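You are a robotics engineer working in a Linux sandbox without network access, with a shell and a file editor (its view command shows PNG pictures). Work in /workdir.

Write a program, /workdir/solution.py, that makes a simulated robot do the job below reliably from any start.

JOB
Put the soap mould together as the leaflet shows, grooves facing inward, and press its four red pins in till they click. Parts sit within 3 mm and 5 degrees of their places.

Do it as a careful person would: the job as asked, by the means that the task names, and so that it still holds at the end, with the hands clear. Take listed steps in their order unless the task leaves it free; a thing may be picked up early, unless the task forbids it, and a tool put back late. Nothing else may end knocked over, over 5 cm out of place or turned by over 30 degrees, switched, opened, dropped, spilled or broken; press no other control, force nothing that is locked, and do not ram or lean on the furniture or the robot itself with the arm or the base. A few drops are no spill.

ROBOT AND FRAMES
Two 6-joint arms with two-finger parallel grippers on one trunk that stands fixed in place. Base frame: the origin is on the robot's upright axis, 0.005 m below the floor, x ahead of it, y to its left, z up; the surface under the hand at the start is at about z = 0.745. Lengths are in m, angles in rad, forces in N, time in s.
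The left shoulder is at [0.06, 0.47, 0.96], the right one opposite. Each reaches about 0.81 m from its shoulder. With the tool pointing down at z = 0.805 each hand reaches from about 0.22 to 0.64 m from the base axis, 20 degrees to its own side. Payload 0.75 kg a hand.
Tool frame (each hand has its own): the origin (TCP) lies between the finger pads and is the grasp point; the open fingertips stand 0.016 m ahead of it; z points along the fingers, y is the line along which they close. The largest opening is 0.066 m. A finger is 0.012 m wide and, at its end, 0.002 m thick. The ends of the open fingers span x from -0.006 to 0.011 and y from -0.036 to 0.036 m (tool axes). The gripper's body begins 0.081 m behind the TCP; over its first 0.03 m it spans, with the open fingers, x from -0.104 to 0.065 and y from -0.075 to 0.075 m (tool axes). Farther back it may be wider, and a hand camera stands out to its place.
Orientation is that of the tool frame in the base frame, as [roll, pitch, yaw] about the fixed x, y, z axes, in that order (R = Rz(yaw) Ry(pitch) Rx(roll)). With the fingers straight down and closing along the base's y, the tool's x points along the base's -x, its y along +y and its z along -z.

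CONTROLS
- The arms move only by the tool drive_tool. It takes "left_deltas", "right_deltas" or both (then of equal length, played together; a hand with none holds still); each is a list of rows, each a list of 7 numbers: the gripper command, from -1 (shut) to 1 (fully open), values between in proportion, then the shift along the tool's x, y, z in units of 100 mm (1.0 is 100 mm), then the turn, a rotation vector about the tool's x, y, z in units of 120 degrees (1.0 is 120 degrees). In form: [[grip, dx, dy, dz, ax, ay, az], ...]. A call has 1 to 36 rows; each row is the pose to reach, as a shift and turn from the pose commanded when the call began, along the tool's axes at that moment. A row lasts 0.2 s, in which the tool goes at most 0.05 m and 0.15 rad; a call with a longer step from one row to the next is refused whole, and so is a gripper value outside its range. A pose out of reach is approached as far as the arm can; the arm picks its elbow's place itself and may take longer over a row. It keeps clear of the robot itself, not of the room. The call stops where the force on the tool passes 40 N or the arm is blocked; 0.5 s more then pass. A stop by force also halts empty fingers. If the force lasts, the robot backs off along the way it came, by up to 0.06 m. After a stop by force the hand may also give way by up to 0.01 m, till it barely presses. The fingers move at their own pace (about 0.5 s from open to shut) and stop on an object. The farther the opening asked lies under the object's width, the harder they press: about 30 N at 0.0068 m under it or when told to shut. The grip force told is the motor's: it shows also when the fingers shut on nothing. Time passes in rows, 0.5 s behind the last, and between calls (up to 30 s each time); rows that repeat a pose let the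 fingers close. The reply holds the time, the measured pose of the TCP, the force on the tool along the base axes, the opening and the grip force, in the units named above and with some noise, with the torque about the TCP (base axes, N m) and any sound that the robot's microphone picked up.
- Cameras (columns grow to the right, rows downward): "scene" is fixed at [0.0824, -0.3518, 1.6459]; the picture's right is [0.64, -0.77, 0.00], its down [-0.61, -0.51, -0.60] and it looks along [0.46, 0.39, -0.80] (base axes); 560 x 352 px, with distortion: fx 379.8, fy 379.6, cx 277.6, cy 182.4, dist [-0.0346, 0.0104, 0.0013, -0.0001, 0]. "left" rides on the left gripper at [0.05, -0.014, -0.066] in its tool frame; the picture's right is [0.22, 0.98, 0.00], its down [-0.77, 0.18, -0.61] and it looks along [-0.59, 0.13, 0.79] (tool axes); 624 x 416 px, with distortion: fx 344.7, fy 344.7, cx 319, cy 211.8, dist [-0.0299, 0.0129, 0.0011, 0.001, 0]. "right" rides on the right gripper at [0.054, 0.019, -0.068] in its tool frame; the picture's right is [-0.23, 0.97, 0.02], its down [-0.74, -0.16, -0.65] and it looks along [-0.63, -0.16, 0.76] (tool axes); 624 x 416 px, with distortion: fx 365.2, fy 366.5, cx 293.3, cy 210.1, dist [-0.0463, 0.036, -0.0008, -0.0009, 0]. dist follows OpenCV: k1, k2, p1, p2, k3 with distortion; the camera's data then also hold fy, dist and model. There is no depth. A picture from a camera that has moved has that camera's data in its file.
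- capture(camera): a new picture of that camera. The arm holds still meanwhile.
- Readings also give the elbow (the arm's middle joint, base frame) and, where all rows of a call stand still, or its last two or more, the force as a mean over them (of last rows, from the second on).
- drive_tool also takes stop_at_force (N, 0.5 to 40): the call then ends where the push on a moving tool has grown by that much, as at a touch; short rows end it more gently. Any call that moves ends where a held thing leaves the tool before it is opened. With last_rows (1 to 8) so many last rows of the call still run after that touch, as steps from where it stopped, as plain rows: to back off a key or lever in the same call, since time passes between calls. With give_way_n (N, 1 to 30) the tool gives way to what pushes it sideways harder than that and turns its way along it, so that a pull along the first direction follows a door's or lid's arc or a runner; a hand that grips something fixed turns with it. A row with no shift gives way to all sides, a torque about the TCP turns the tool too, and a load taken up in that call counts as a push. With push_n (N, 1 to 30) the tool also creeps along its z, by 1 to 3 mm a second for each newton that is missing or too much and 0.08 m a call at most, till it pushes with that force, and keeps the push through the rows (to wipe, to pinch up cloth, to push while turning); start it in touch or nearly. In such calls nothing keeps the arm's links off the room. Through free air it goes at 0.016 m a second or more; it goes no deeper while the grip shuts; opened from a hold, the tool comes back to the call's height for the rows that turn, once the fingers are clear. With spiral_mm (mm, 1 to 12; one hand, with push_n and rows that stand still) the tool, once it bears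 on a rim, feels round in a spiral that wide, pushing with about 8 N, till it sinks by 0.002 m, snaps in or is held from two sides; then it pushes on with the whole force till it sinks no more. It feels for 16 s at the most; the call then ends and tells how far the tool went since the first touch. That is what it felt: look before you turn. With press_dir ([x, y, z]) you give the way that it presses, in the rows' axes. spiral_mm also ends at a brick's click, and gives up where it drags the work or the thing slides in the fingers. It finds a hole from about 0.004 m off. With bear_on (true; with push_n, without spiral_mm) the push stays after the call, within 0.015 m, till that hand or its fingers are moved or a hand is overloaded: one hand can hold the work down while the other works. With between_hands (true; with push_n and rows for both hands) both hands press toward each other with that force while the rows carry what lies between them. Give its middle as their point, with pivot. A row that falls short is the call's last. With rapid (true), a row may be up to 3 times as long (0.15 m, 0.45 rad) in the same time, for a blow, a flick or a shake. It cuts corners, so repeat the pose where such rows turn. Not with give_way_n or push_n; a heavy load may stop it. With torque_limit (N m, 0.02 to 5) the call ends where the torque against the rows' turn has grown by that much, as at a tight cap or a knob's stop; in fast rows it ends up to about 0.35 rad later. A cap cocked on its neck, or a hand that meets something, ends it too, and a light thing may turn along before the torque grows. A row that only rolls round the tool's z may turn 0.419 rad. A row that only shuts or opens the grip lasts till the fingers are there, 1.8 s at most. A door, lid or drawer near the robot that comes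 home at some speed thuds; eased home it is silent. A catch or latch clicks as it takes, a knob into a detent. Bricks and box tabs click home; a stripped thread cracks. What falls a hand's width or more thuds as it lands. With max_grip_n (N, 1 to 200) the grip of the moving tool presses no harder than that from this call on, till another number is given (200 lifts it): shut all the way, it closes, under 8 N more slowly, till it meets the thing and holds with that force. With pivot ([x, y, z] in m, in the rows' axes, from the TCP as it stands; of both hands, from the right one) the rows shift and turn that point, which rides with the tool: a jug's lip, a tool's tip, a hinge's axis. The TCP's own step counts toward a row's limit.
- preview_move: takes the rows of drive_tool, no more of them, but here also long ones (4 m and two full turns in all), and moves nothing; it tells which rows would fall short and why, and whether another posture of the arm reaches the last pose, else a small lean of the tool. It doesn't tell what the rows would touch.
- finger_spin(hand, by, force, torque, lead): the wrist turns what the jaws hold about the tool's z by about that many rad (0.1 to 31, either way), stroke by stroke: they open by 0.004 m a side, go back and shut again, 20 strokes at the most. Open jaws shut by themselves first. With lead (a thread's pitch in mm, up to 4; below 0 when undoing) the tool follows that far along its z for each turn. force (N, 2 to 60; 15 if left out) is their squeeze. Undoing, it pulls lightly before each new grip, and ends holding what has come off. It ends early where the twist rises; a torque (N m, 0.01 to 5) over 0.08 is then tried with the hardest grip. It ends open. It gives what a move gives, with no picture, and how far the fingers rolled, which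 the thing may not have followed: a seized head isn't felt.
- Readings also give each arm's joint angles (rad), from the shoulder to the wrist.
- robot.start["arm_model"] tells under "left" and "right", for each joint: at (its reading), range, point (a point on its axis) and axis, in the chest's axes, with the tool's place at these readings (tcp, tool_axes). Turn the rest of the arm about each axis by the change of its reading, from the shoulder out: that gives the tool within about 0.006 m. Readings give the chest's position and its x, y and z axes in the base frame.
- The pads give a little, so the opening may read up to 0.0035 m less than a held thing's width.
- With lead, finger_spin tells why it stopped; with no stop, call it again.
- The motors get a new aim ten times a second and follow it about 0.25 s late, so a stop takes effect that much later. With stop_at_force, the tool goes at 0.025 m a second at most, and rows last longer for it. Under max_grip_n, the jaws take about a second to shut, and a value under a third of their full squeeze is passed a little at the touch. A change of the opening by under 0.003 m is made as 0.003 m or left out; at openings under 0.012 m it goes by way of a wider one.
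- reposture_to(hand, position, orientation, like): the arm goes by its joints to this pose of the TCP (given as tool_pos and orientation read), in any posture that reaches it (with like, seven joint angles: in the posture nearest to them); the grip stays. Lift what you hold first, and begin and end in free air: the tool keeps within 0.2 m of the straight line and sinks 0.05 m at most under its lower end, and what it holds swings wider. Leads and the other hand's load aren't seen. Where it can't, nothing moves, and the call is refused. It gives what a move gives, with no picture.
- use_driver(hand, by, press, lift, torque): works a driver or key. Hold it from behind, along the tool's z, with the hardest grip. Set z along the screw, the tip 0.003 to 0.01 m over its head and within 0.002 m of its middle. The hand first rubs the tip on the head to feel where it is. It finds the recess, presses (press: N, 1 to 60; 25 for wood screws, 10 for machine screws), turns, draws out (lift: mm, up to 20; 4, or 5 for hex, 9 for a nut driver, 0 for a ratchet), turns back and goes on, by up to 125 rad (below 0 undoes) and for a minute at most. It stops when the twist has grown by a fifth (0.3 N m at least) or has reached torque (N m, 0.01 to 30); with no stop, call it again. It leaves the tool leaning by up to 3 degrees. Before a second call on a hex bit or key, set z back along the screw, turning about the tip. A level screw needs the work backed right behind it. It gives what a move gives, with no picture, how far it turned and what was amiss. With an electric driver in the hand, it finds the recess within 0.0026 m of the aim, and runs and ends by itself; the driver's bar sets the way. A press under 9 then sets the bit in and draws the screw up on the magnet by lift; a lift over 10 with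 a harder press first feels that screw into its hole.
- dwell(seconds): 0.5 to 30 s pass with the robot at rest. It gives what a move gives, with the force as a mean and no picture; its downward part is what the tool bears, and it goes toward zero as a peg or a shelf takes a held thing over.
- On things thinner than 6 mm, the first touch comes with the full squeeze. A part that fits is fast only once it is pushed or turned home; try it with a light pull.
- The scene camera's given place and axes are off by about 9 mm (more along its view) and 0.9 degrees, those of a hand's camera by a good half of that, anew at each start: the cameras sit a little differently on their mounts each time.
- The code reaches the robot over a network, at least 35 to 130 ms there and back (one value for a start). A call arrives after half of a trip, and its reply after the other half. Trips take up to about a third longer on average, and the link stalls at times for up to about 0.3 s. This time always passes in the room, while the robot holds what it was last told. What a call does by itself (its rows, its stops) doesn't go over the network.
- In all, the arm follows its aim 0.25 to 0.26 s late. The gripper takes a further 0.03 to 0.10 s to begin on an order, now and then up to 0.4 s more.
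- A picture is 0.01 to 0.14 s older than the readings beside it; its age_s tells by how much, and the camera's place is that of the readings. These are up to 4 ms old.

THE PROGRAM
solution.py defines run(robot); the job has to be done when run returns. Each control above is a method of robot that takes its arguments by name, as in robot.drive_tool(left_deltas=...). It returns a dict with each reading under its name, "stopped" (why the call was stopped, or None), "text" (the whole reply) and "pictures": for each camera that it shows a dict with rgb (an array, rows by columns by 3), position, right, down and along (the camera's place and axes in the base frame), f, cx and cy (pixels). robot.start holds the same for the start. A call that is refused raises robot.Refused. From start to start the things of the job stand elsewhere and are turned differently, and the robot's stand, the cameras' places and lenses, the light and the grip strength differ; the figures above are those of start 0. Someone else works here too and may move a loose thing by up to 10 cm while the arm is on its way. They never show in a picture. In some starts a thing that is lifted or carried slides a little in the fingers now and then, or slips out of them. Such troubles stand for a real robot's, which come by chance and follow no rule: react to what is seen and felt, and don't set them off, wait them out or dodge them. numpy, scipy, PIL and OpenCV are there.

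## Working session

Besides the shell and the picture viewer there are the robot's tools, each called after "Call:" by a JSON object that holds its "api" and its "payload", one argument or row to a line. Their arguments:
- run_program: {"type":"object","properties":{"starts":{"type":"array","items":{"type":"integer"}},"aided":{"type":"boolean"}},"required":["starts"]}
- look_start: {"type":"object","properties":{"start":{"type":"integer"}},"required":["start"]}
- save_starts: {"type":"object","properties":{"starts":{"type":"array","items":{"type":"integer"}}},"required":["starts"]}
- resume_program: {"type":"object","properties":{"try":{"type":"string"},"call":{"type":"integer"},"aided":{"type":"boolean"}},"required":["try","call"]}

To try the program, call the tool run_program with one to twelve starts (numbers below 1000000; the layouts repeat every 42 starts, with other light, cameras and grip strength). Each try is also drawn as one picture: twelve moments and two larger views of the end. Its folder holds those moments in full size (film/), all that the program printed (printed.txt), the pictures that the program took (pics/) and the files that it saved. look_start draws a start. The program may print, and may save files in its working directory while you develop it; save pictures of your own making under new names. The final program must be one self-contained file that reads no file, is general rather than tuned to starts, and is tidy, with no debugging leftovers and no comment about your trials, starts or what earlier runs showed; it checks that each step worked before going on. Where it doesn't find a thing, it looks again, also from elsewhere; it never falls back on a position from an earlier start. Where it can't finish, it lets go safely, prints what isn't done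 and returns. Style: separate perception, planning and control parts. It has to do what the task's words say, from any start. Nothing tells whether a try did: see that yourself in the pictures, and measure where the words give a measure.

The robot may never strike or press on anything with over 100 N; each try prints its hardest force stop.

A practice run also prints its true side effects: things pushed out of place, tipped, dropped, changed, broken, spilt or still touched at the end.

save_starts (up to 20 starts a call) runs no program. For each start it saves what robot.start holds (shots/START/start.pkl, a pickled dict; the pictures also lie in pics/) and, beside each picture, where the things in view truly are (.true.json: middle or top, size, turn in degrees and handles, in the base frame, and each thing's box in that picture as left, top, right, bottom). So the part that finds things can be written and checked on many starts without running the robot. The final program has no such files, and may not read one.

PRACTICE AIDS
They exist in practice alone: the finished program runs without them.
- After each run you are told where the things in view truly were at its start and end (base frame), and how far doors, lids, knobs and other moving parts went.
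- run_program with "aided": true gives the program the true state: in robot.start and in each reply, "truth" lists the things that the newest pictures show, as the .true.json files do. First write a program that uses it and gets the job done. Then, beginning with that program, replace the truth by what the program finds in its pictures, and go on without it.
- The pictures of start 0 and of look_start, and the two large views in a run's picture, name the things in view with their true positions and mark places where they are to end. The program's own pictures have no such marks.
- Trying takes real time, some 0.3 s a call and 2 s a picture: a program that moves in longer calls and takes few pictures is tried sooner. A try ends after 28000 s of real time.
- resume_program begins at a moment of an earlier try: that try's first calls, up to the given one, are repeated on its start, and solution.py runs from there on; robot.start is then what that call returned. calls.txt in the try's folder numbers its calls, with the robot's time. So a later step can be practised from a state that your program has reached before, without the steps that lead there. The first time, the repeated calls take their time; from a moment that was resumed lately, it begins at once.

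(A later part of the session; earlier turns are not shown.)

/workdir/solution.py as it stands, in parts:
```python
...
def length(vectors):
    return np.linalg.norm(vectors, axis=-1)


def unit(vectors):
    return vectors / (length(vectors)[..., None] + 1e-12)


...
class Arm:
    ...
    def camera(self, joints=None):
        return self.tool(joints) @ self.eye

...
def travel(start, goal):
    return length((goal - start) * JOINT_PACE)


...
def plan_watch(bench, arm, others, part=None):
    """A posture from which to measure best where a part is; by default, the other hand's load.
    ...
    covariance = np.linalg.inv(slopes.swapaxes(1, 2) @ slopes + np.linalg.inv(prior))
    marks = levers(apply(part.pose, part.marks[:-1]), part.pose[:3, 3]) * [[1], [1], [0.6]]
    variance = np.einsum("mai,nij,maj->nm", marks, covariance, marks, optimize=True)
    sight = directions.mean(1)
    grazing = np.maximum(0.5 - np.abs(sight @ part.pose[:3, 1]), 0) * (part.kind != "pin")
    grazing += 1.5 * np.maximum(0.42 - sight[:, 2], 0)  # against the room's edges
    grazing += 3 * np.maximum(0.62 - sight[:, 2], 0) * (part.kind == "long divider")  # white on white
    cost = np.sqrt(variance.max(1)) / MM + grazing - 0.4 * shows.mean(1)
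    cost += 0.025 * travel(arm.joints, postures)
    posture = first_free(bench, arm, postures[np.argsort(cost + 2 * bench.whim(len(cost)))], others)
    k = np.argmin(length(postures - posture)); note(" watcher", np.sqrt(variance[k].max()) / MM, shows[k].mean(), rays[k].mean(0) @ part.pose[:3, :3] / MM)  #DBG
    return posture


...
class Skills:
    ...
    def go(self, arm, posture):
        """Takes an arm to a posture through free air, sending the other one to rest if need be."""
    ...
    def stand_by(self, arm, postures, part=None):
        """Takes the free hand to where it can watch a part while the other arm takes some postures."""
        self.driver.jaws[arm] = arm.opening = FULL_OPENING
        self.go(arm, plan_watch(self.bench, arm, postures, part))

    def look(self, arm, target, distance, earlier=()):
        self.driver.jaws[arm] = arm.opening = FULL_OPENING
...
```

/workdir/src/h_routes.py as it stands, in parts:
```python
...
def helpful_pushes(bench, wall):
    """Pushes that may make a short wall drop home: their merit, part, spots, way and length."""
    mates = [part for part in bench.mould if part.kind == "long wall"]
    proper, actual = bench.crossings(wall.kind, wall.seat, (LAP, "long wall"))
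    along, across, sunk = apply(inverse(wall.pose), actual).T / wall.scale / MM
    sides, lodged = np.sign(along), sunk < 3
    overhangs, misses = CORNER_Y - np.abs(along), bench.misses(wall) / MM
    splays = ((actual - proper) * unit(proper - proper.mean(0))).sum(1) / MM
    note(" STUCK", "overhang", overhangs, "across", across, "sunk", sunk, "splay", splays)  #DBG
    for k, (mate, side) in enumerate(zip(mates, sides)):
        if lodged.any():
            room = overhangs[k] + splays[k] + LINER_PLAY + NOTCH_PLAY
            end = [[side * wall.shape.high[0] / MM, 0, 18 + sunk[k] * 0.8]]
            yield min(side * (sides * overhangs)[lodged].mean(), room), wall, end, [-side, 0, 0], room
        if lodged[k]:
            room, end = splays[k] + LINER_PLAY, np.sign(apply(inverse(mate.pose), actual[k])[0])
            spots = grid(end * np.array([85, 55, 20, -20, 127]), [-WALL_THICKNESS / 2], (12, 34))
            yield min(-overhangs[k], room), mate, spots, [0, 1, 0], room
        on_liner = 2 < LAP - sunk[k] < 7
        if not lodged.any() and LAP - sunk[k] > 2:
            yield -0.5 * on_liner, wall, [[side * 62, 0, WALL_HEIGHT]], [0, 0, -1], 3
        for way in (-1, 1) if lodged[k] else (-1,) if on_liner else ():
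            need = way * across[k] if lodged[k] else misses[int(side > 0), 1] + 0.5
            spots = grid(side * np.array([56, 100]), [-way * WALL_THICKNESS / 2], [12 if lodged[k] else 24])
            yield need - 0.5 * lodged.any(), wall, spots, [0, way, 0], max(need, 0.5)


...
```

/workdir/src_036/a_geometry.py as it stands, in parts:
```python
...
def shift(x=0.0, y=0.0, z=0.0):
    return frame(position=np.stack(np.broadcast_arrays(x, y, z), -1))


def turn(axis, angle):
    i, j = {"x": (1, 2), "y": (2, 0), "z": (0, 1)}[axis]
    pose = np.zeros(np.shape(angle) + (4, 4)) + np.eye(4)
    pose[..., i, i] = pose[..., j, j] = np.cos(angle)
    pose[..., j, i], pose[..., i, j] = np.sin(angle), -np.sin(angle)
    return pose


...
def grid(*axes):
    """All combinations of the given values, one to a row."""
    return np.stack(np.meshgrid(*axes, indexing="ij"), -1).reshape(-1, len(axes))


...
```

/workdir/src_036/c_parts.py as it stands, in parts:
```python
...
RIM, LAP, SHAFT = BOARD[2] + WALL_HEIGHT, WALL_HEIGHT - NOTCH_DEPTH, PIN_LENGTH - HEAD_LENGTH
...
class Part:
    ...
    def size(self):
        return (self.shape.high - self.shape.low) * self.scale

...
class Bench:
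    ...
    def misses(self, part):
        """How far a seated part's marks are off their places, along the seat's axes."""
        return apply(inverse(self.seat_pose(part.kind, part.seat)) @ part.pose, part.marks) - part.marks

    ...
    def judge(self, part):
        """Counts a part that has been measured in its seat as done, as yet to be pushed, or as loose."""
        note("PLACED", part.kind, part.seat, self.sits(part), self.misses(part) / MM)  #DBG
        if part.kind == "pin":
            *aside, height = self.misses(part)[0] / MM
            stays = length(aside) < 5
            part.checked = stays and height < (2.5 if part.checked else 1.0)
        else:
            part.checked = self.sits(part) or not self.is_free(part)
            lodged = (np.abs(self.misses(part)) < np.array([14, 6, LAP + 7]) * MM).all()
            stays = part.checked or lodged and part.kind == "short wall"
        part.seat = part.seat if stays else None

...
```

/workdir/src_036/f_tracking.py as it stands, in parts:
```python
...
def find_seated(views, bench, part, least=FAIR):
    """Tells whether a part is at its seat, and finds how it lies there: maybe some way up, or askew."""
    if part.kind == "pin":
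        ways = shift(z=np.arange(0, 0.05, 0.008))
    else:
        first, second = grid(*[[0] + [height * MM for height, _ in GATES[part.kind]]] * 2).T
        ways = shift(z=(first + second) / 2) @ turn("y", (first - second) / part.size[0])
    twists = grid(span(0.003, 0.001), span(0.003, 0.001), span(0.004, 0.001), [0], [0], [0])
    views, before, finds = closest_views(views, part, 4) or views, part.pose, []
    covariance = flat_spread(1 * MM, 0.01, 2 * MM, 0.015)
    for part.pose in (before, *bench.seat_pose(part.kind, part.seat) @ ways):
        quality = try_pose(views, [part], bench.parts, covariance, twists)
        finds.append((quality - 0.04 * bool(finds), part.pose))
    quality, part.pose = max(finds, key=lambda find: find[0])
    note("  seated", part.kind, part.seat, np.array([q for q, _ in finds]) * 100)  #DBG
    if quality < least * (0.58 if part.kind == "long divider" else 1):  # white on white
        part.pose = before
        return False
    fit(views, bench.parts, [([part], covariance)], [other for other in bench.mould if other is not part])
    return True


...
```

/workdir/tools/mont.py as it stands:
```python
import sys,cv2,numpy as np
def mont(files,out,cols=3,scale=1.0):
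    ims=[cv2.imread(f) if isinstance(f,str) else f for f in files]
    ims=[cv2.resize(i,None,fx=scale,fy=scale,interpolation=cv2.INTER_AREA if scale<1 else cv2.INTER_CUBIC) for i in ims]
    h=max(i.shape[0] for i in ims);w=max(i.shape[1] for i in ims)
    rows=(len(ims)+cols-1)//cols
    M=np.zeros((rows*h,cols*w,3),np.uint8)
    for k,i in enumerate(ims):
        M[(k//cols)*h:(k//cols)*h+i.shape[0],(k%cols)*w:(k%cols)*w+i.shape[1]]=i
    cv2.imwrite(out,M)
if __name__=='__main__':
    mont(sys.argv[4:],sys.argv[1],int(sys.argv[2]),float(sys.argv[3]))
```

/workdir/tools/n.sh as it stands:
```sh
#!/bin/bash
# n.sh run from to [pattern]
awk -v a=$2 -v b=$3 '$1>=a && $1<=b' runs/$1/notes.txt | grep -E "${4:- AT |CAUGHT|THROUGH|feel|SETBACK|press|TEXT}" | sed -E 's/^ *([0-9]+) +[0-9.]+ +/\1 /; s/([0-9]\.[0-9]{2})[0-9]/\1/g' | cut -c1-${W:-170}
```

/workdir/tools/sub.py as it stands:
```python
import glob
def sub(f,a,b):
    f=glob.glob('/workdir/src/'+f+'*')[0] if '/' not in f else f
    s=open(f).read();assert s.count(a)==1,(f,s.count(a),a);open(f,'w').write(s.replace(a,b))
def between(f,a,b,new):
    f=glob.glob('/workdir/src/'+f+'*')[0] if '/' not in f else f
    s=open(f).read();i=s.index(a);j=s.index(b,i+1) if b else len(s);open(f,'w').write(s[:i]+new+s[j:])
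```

View /workdir/tmp/a.png

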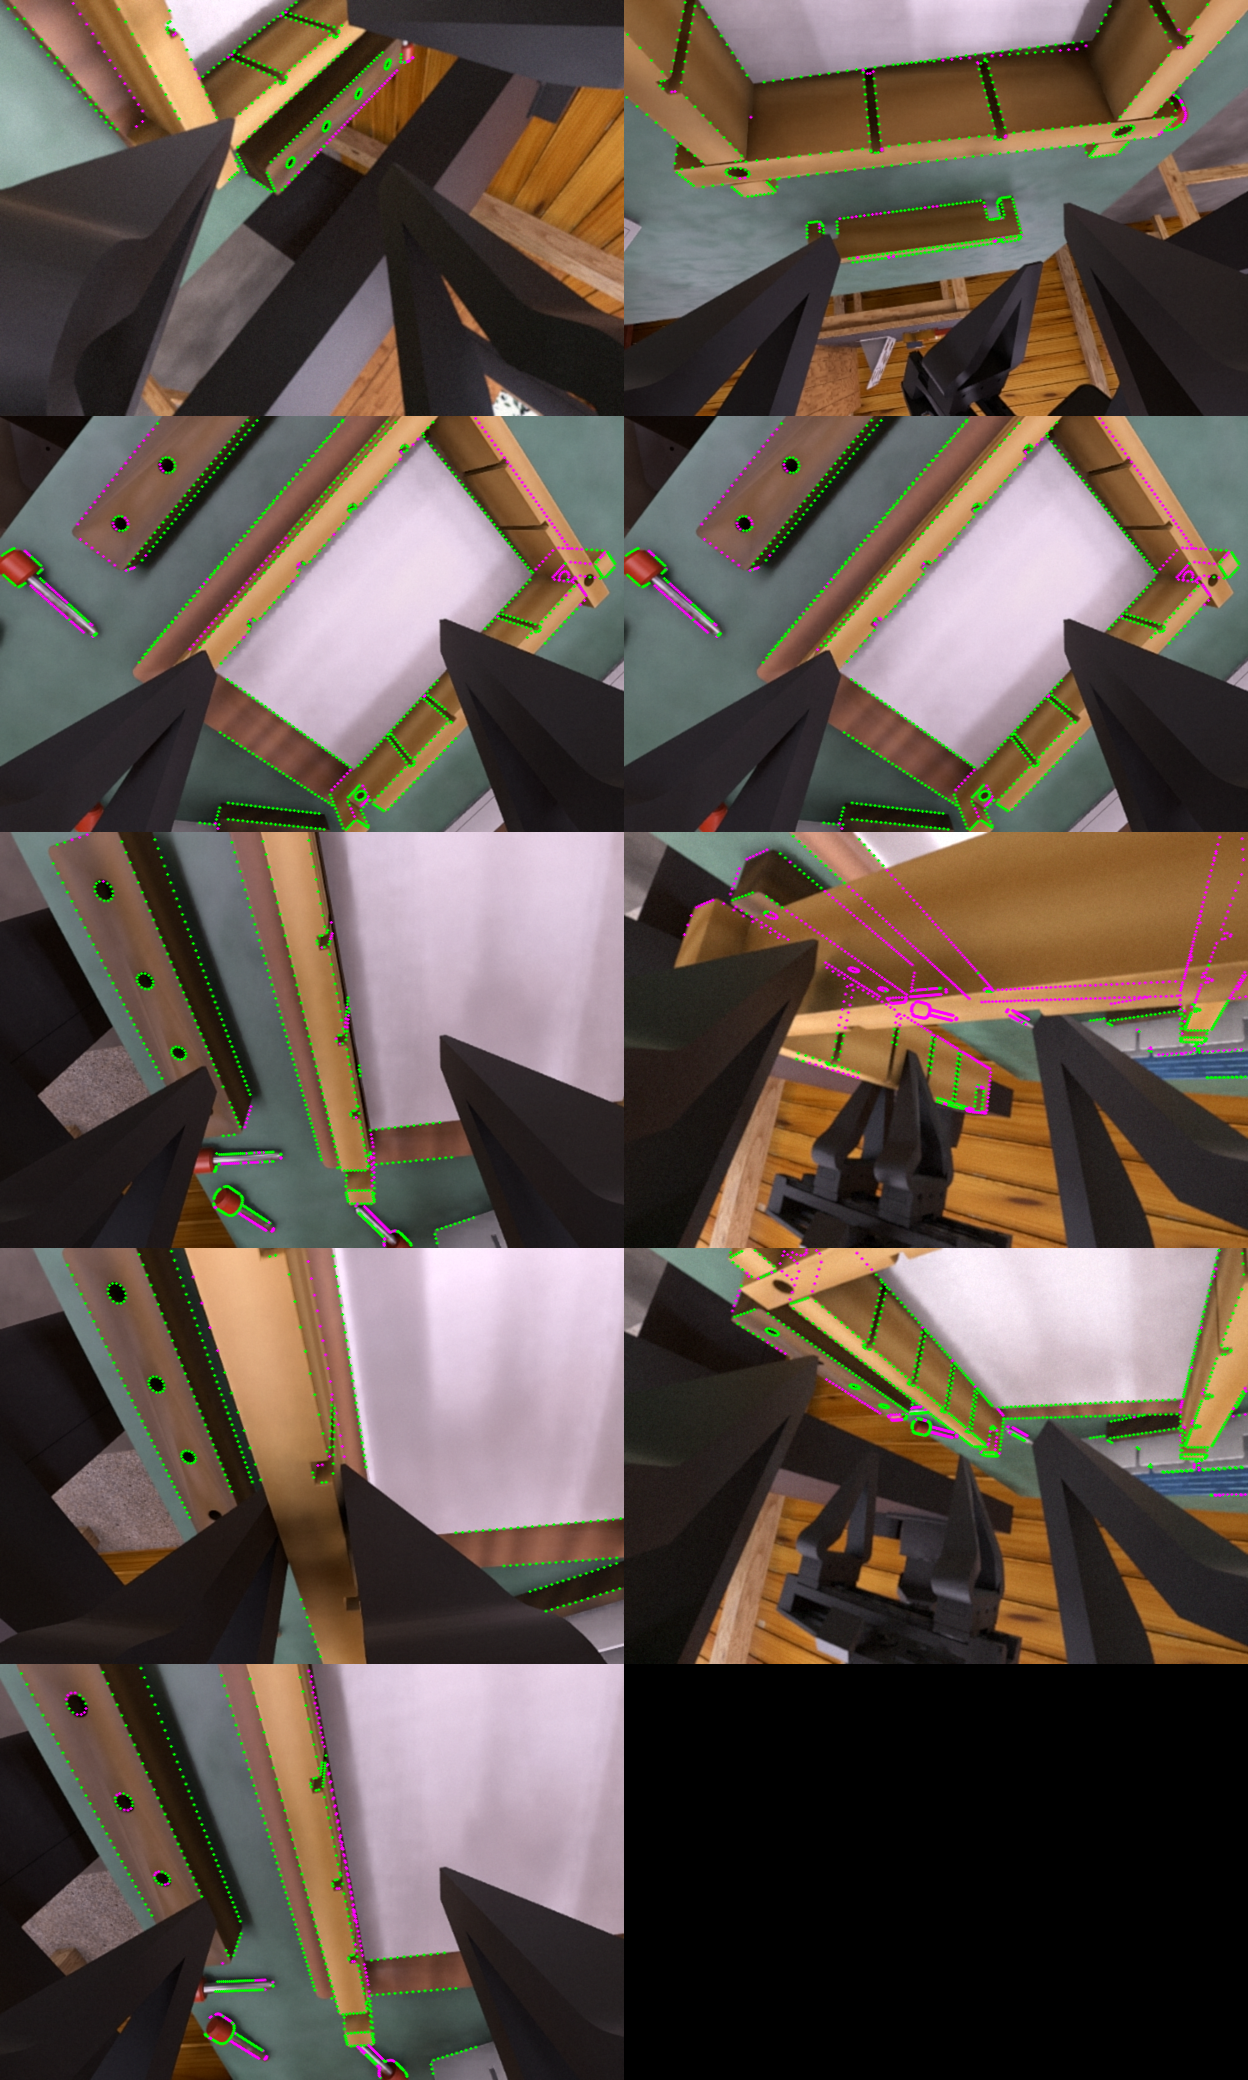

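```bash
cd /workdir && export OPENBLAS_NUM_THREADS=1 && cat > tmp/e.py <<'E'
exec(open('tools/sub.py').read())
sub('f_','''        ways = shift(z=(first + second) / 2) @ turn("y", (first - second) / part.size[0])
''','''        ways = shift(z=(first + second) / 2) @ turn("y", (first - second) / part.size[0])
    if part.kind == "short wall":  # down in its laps, it may have slid outward with the long walls
        first, second = grid(*[(0, -0.006, -0.012)] * 2)[1:].T
        ways = np.r_[ways, shift(y=(first + second) / 2) @ turn("z", (first - second) / part.size[0])]
''')
sub('c_','np.array([14, 6, LAP + 7])','np.array([14, 16, LAP + 7])')
sub('h_','''        on_liner = 2 < LAP - sunk[k] < 7
''','''        on_liner, inward = 2 < LAP - sunk[k] < 7, misses[int(side > 0), 1]
''')
sub('h_','''        for way in (-1, 1) if lodged[k] else (-1,) if on_liner else ():
            need = way * across[k] if lodged[k] else misses[int(side > 0), 1] + 0.5
''','''        for way in (-1, 1) if lodged[k] else (-1,) if on_liner else (1,) if inward < -4 else ():
            need = way * across[k] if lodged[k] else -way * (inward + 0.5)
''')
E
python tmp/e.py; ls runs/036_start28/ck_03*; grep -n "^LAP\|LAP =\|CORNER_Y =\|_PLAY\|^GATES" -A1 src/c_*.py | head -20; sed -n 1,200p dev/harness.py | grep -n "def main" -A32; python tools/build.py resume=runs/036_start28/ck_0321* stop=4
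```

```text
runs/036_start28/ck_0307_step2.pkl
runs/036_start28/ck_0321_step2.pkl
runs/036_start28/ck_0336_step2.pkl
runs/036_start28/ck_0340_setback.pkl
8:CORNER_X, CORNER_Y = 114.0, 82.3  # the pins' holes
9-WALL_THICKNESS, WALL_HEIGHT = 15.3, 41.8
--
11:NOTCH_PLAY, LINER_PLAY = 0.9, 0.35  # from its place, how far a wall may shift in a notch or to the liner
12-GROOVE_WIDTH, GROOVE_DEPTH = 4.4, 3.83
--
183:GATES = {
184-    "long wall": ((LINER[2], "base"),),
48:def main(robot,g,run,resume=None,action=None,stop=99):
49-    global G,LOG,STOP
50-    STOP=int(stop)
51-    G=g;LOG=open('notes.txt','w');t=time.process_time();t0=time.time()
52-    if resume:STATE['call']=int(os.path.basename(resume).split('_')[1])
53-    R=STATE['robot']=Recorder(robot)
54-    try:
55-        if resume:
56-            note('RESUME',resume);job=undump(resume)
57-            if action:exec(compile(open(action).read(),action,'exec'),G);G['act'](job)
58-            else:job.work()
59-        elif action:exec(compile(open(action).read(),action,'exec'),G);G['act'](G['Job'](R))
60-        else:run(R)
61-    except Exception:note('CRASH',traceback.format_exc());print(traceback.format_exc()[-600:])
62-    finally:note('END cpu',time.process_time()-t,'real',time.time()-t0)
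63-def records(d):
64-    f=open(d+'/rec.pkl','rb');out=[]
65-    try:
66-        while 1:out.append(pickle.load(f))
67-    except EOFError:return out
68-def gdesc(part,g):
69-    P=g.poses;tip=P[:3,3]+.016*P[:3,2]
70-    if part.kind=='pin':return f"h{tip[2]*1e3:.0f} a{np.degrees(np.arccos(-P[2,2])):.0f}{'u' if P[2,0]>0 else 'd'}"
71-    return f"x{tip[0]*1e3:.0f} z{tip[2]*1e3:.0f} t{np.degrees(np.arctan2(-P[0,2],-P[2,2])):.0f}{'u' if P[2,0]>0 else 'd'}"+(' flat' if abs(P[2,1])>.5 else '')
72-def rdesc(s):return f"{s.cost:.1f} {s.part.kind} {s.action} {s.arm.side[0].upper()} "+(str(s.target) if s.action=='fit' else fmt(s.target[:3,3]*1e3) if s.action=='put down' else gdesc(s.part,s.target))+(' at '+fmt(s.part.middle[:2]*1e3) if s.action=='pick' else '')
{'resume': '/workdir/runs/036_start28/ck_0321_step2.pkl', 'stop': '4'}
3175 lines
```

Call:
{"api": "resume_program", "payload": {
  "try": "036_start28",
  "call": 321,
  "aided": true
}}

```text
start 28: the program ran to its end; ended at 705 s after 99 calls; force stops 0; side effects: none; picture: runs/037_start28/film.png
truly, at the start (base frame, m): long mould wall middle [0.53, 0.185, 0.753], turned -4.0 degrees; short mould wall middle [0.484, 0.291, 0.753], turned -8.0 degrees; long mould wall middle [0.475, 0.229, 0.753], turned -6.0 degrees; short mould wall middle [0.537, 0.385, 0.753], turned 174.0 degrees; long divider middle [0.481, -0.219, 0.759], turned -161.0 degrees; long divider middle [0.49, -0.245, 0.759], turned -161.0 degrees; short divider middle [0.5, -0.272, 0.759], turned -161.0 degrees; short divider middle [0.509, -0.298, 0.759], turned -161.0 degrees; short divider middle [0.518, -0.325, 0.759], turned -161.0 degrees; short divider middle [0.528, -0.351, 0.759], turned -161.0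 degrees; locking pin middle [0.251, -0.134, 0.739], turned -75.0 degrees; locking pin middle [0.338, -0.247, 0.739], turned 176.0 degrees; locking pin middle [0.309, 0.158, 0.739], turned -113.0 degrees; locking pin middle [0.233, -0.201, 0.739], turned -71.0 degrees; divider holder middle [0.504, -0.285, 0.742], turned -71.0 degrees; mould base middle [0.438, -0.021, 0.743], turned -96.0 degrees
truly, at the end (base frame, m): long mould wall middle [0.358, -0.014, 0.77], turned -96.0 degrees; short mould wall middle [0.427, -0.132, 0.77], turned -6.0 degrees; long mould wall middle [0.517, -0.03, 0.77], turned 84.0 degrees; short mould wall middle [0.448, 0.089, 0.77], turned 174.0 degrees; long divider middle [0.481, -0.219, 0.759], turned -161.0 degrees; long divider middle [0.49, -0.245, 0.759], turned -161.0 degrees; short divider middle [0.5, -0.272, 0.759], turned -161.0 degrees; short divider middle [0.509, -0.298, 0.759], turned -161.0 degrees; short divider middle [0.518, -0.325, 0.759], turned -161.0 degrees; short divider middle [0.528, -0.351, 0.759], turned -161.0 degrees; locking pin middle [0.251, -0.134, 0.739], turned -75.0 degrees; locking pin middle [0.338, -0.247, 0.739], turned 176.0 degrees; locking pin middle [0.309, 0.158, 0.739], turned -113.0 degrees; locking pin middle [0.233, -0.201, 0.739], turned -71.0 degrees; mould base middle [0.438, -0.021, 0.743], turned -96.0 degrees; pin block middle [0.274, -0.005, 0.748], turned -96.0 degrees
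```

```bash
cd /workdir && W=170 tools/n.sh 037_start28 1 2000 'seated|PLACED|STOCK|ROUTE|SETBACK|COAX|pushed|push plan|CRASH|  mould.*\] \[.*\] \[.*\] \[' | head -40
```

```text
321 COAX [-0.0 2.3 -0.0 3.2] short wall [0.0 -1.0 0.0] 3.02
321 push plan 1.83 0 0.04 [-0.2 -0.5 -0.8] [-0.9 -0.2 0.4] [54.6 12.9 19.9]
326 seated short wall 1 [75.8 71.8 9.0 45.3 71.8 14.5 6.2 9.2 12.3 42.0 6.0 17.6 61.6 71.7 10.3 61.7 71.8 71.3 42.3 48.5 35.1 31.5 15.3 29.7 10.7]
326 mould [-0.0 -0.2 -0.3] [-1.5 -0.1 -1.5 0.5] [0.8 1.9 0.8 2.4] [2.1 -0.8 2.1 -0.9]
326 PLACED short wall 1 False [0.8 1.9 5.5 0.8 2.4 4.7 0.9 1.2 5.1]
329 pushed -3.22 [-0.3 -3.2 1.5] [6.0 -12.9 -4.7]
330 pushed -1.34 [0.5 -1.4 1.8] [4.6 -12.1 -4.9]
331 pushed -1.15 [5.4 -10.8 -4.3]
335 seated short wall 1 [48.1 43.7 11.8 42.6 42.1 6.4 7.1 4.4 6.2 12.0 9.7 7.2 13.3 44.7 15.0 42.2 44.3 17.3 14.4 65.4 66.0 22.6 65.9 52.3 10.6]
335 mould [0.2 0.1 0.9] [-0.4 0.1 -0.4 0.3] [0.4 1.2 0.2 -6.8] [-2.0 -0.3 -2.0 -2.2]
335 PLACED short wall 1 False [0.4 1.2 1.3 0.2 -6.8 0.2 0.5 -2.6 0.8]
335 COAX [7.3] short wall [0.0 1.0 0.0] 6.27
335 push plan 1.33 0 0.04 [0.1 0.5 -0.8] [-0.7 0.6 0.3] [51.7 -12.1 20.0]
339 seated short wall 1 [68.2 63.9 5.5 9.8 63.7 4.8 5.2 6.1 4.3 9.4 8.4 7.0 8.3 37.7 6.3 10.0 63.9 28.6 15.9 64.4 63.8 38.2 64.3 37.5 41.5]
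339 mould [0.2 -0.0 -0.1] [-0.3 0.3 -0.3 0.4] [0.7 1.3 0.5 -6.0] [-5.2 -0.4 -5.2 -1.8]
339 PLACED short wall 1 False [0.7 1.3 0.3 0.5 -6.0 0.5 0.6 -2.4 0.4]
342 pushed -4.54 [2.4 4.3 -0.6] [-5.7 5.3 3.0]
343 pushed -1.42 [1.5 1.2 -0.1] [-6.1 5.5 2.2]
344 pushed -1.11 [-4.1 5.8 2.4]
348 seated short wall 1 [69.5 65.6 5.0 10.0 65.4 3.6 6.9 7.2 5.6 10.3 5.3 10.8 9.8 65.2 5.8 9.4 65.2 65.7 37.6 65.4 43.1 36.8 33.7 39.1 39.2]
348 mould [0.1 -0.1 -0.4] [-0.3 0.4 -0.3 0.4] [0.8 0.3 0.8 0.2] [-0.1 -0.4 -0.1 -2.4]
348 PLACED short wall 1 True [0.8 0.3 0.3 0.8 0.2 0.5 0.8 0.3 0.4]
348 ROUTE 5.7 short wall pick L x42 z20 t15u at [474.3 293.1]
359 ROUTE 4.9 short wall hand over L x-14 z20 t-35d
372 ROUTE 0.2 short wall fit R 0
376 mould [0.2 -0.4 0.9] [-0.5 0.7 -0.5 0.8] [0.8 0.3 0.8 0.2] [-0.1 -0.3 -0.1 -2.1]
380 mould [0.0 -0.2 0.3] [-0.5 0.7 -0.5 1.0] [0.8 0.3 0.8 0.2] [-0.1 -0.2 -0.1 -2.1]
387 mould [0.0 -0.1 0.5] [-0.6 0.8 -0.6 1.1] [0.8 0.3 0.8 0.2] [-0.0 -0.1 -0.1 -2.1]
394 mould [0.1 -0.0 0.3] [-0.7 0.8 -0.7 1.1] [0.8 0.3 0.8 0.2] [-0.1 -0.1 -0.1 -2.2]
400 mould [-0.1 0.1 2.3] [0.0 0.8 0.0 1.1] [0.8 0.3 0.8 0.2] [-0.4 -0.0 -0.4 -2.3]
409 seated short wall 0 [53.6 11.3 14.0 20.9 12.9 4.6 10.5 12.8 5.3 10.4 19.2 48.6 7.9 9.1 13.7 22.8 9.3 10.1 12.6 13.1 12.5 12.9 7.4 11.8 12.9]
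409 mould [0.1 -0.1 -1.6] [-0.7 0.5 -0.7 0.8] [0.8 0.3 0.8 0.2] [-0.3 0.0 -0.4 -2.3] [-5.9 -0.8 -5.9 -1.3]
409 PLACED short wall 0 False [-5.9 -0.8 20.3 -5.9 -1.3 20.3 -5.9 -0.8 20.3]
409 COAX [-4.8 0.0 -1.1 0.1 4.8 -3.9 -1.8 0.8] short wall [1.0 0.0 0.0] 7.26
409 push plan 2.33 1 0.00 [0.5 -0.1 -0.8] [0.4 0.9 0.2] [-105.7 0.9 13.8]
413 seated short wall 0 [66.6 10.2 7.2 18.1 10.1 7.0 4.8 12.6 6.5 9.1 17.0 55.6 10.3 9.5 8.7 19.9 10.8 5.0 3.6 8.3 9.2 14.3 6.0 12.0 20.7]
413 mould [-0.1 -0.1 0.2] [-0.8 0.9 -0.8 0.8] [0.8 0.3 0.8 0.2] [0.2 -0.6 0.2 -2.1] [-6.3 -0.7 -6.3 -1.2]
413 PLACED short wall 0 False [-6.3 -0.7 20.8 -6.3 -1.2 20.4 -6.2 -0.9 20.6]
416 pushed 0.35 [0.3 -0.3 -0.4] [-3.6 -5.3 2.9]
416 pushed 0.35 [-3.6 -5.3 2.9]
```

```bash
cd /workdir && export OPENBLAS_NUM_THREADS=1 && sed -n 68,100p src/b_*.py
```

```text
class Arm:
    """What is known of one arm: its calibration and its present posture."""

    def __init__(self, side, eye, picture):
        self.side, self.nominal_eye = side, eye
        self.picture = picture  # any one from its camera, for the lens's data
        self.tint = 0.0  # how much redder than usual the mat looks in that camera
        self.joints = np.zeros(6)
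        self.opening = FULL_OPENING
        self.load, self.hold = None, np.eye(4)  # the part in the hand, and its pose from the TCP
        self.failures = 0  # setbacks with the present grasp
        self.set_errors(np.zeros(len(ERROR_SPREAD)))

    @property
    def rest(self):
        """The posture out of the way, turned a little inward."""
        return REST - [0.15 * np.sign(SHOULDER[self.side][1]), 0, 0, 0, 0, 0]

    def set_errors(self, errors):
        self.errors = errors
        self.mount = nudge(shift(*SHOULDER[self.side]), np.r_[errors[6:11], 0])
        self.eye = nudge(self.nominal_eye, errors[11:])

    def tool(self, joints=None):
        """Where the TCP truly is at these joint readings."""
        joints = self.joints if joints is None else joints
        return self.mount @ link_frames(joints + self.errors[:6])[-1]

    def reported(self, joints):
        """Where the robot itself takes the TCP to be."""
        return shift(*SHOULDER[self.side]) @ link_frames(joints)[-1]

    def camera(self, joints=None):
```

```bash
cd /workdir && export OPENBLAS_NUM_THREADS=1 && cat > tmp/e.py <<'E'
exec(open('tools/sub.py').read())
sub('b_','''        self.failures = 0  # setbacks with the present grasp
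''','''        self.failures = 0  # setbacks with the present grasp
        self.lookout = np.zeros(3)  # from where its camera last watched the other hand
''')
sub('g_','''    cost += 0.025 * travel(arm.joints, postures)
''','''    cost += 0.025 * travel(arm.joints, postures)
    if bench.setbacks:  # from another side than before
        cost += np.maximum(0.6 - length(sight - unit(arm.lookout - part.middle)), 0)
''')
sub('j_','''        self.go(arm, plan_watch(self.bench, arm, postures, part))
''','''        self.go(arm, plan_watch(self.bench, arm, postures, part))
        arm.lookout = arm.camera()[:3, 3]
''')
E
python tmp/e.py; echo "Arm.lookout=np.zeros(3)" >> dev/load.py; python tools/build.py final && awk 'length>110' solution.py | wc -l; python tools/build.py
```

```text
3118 lines
0
{}
3179 lines
```

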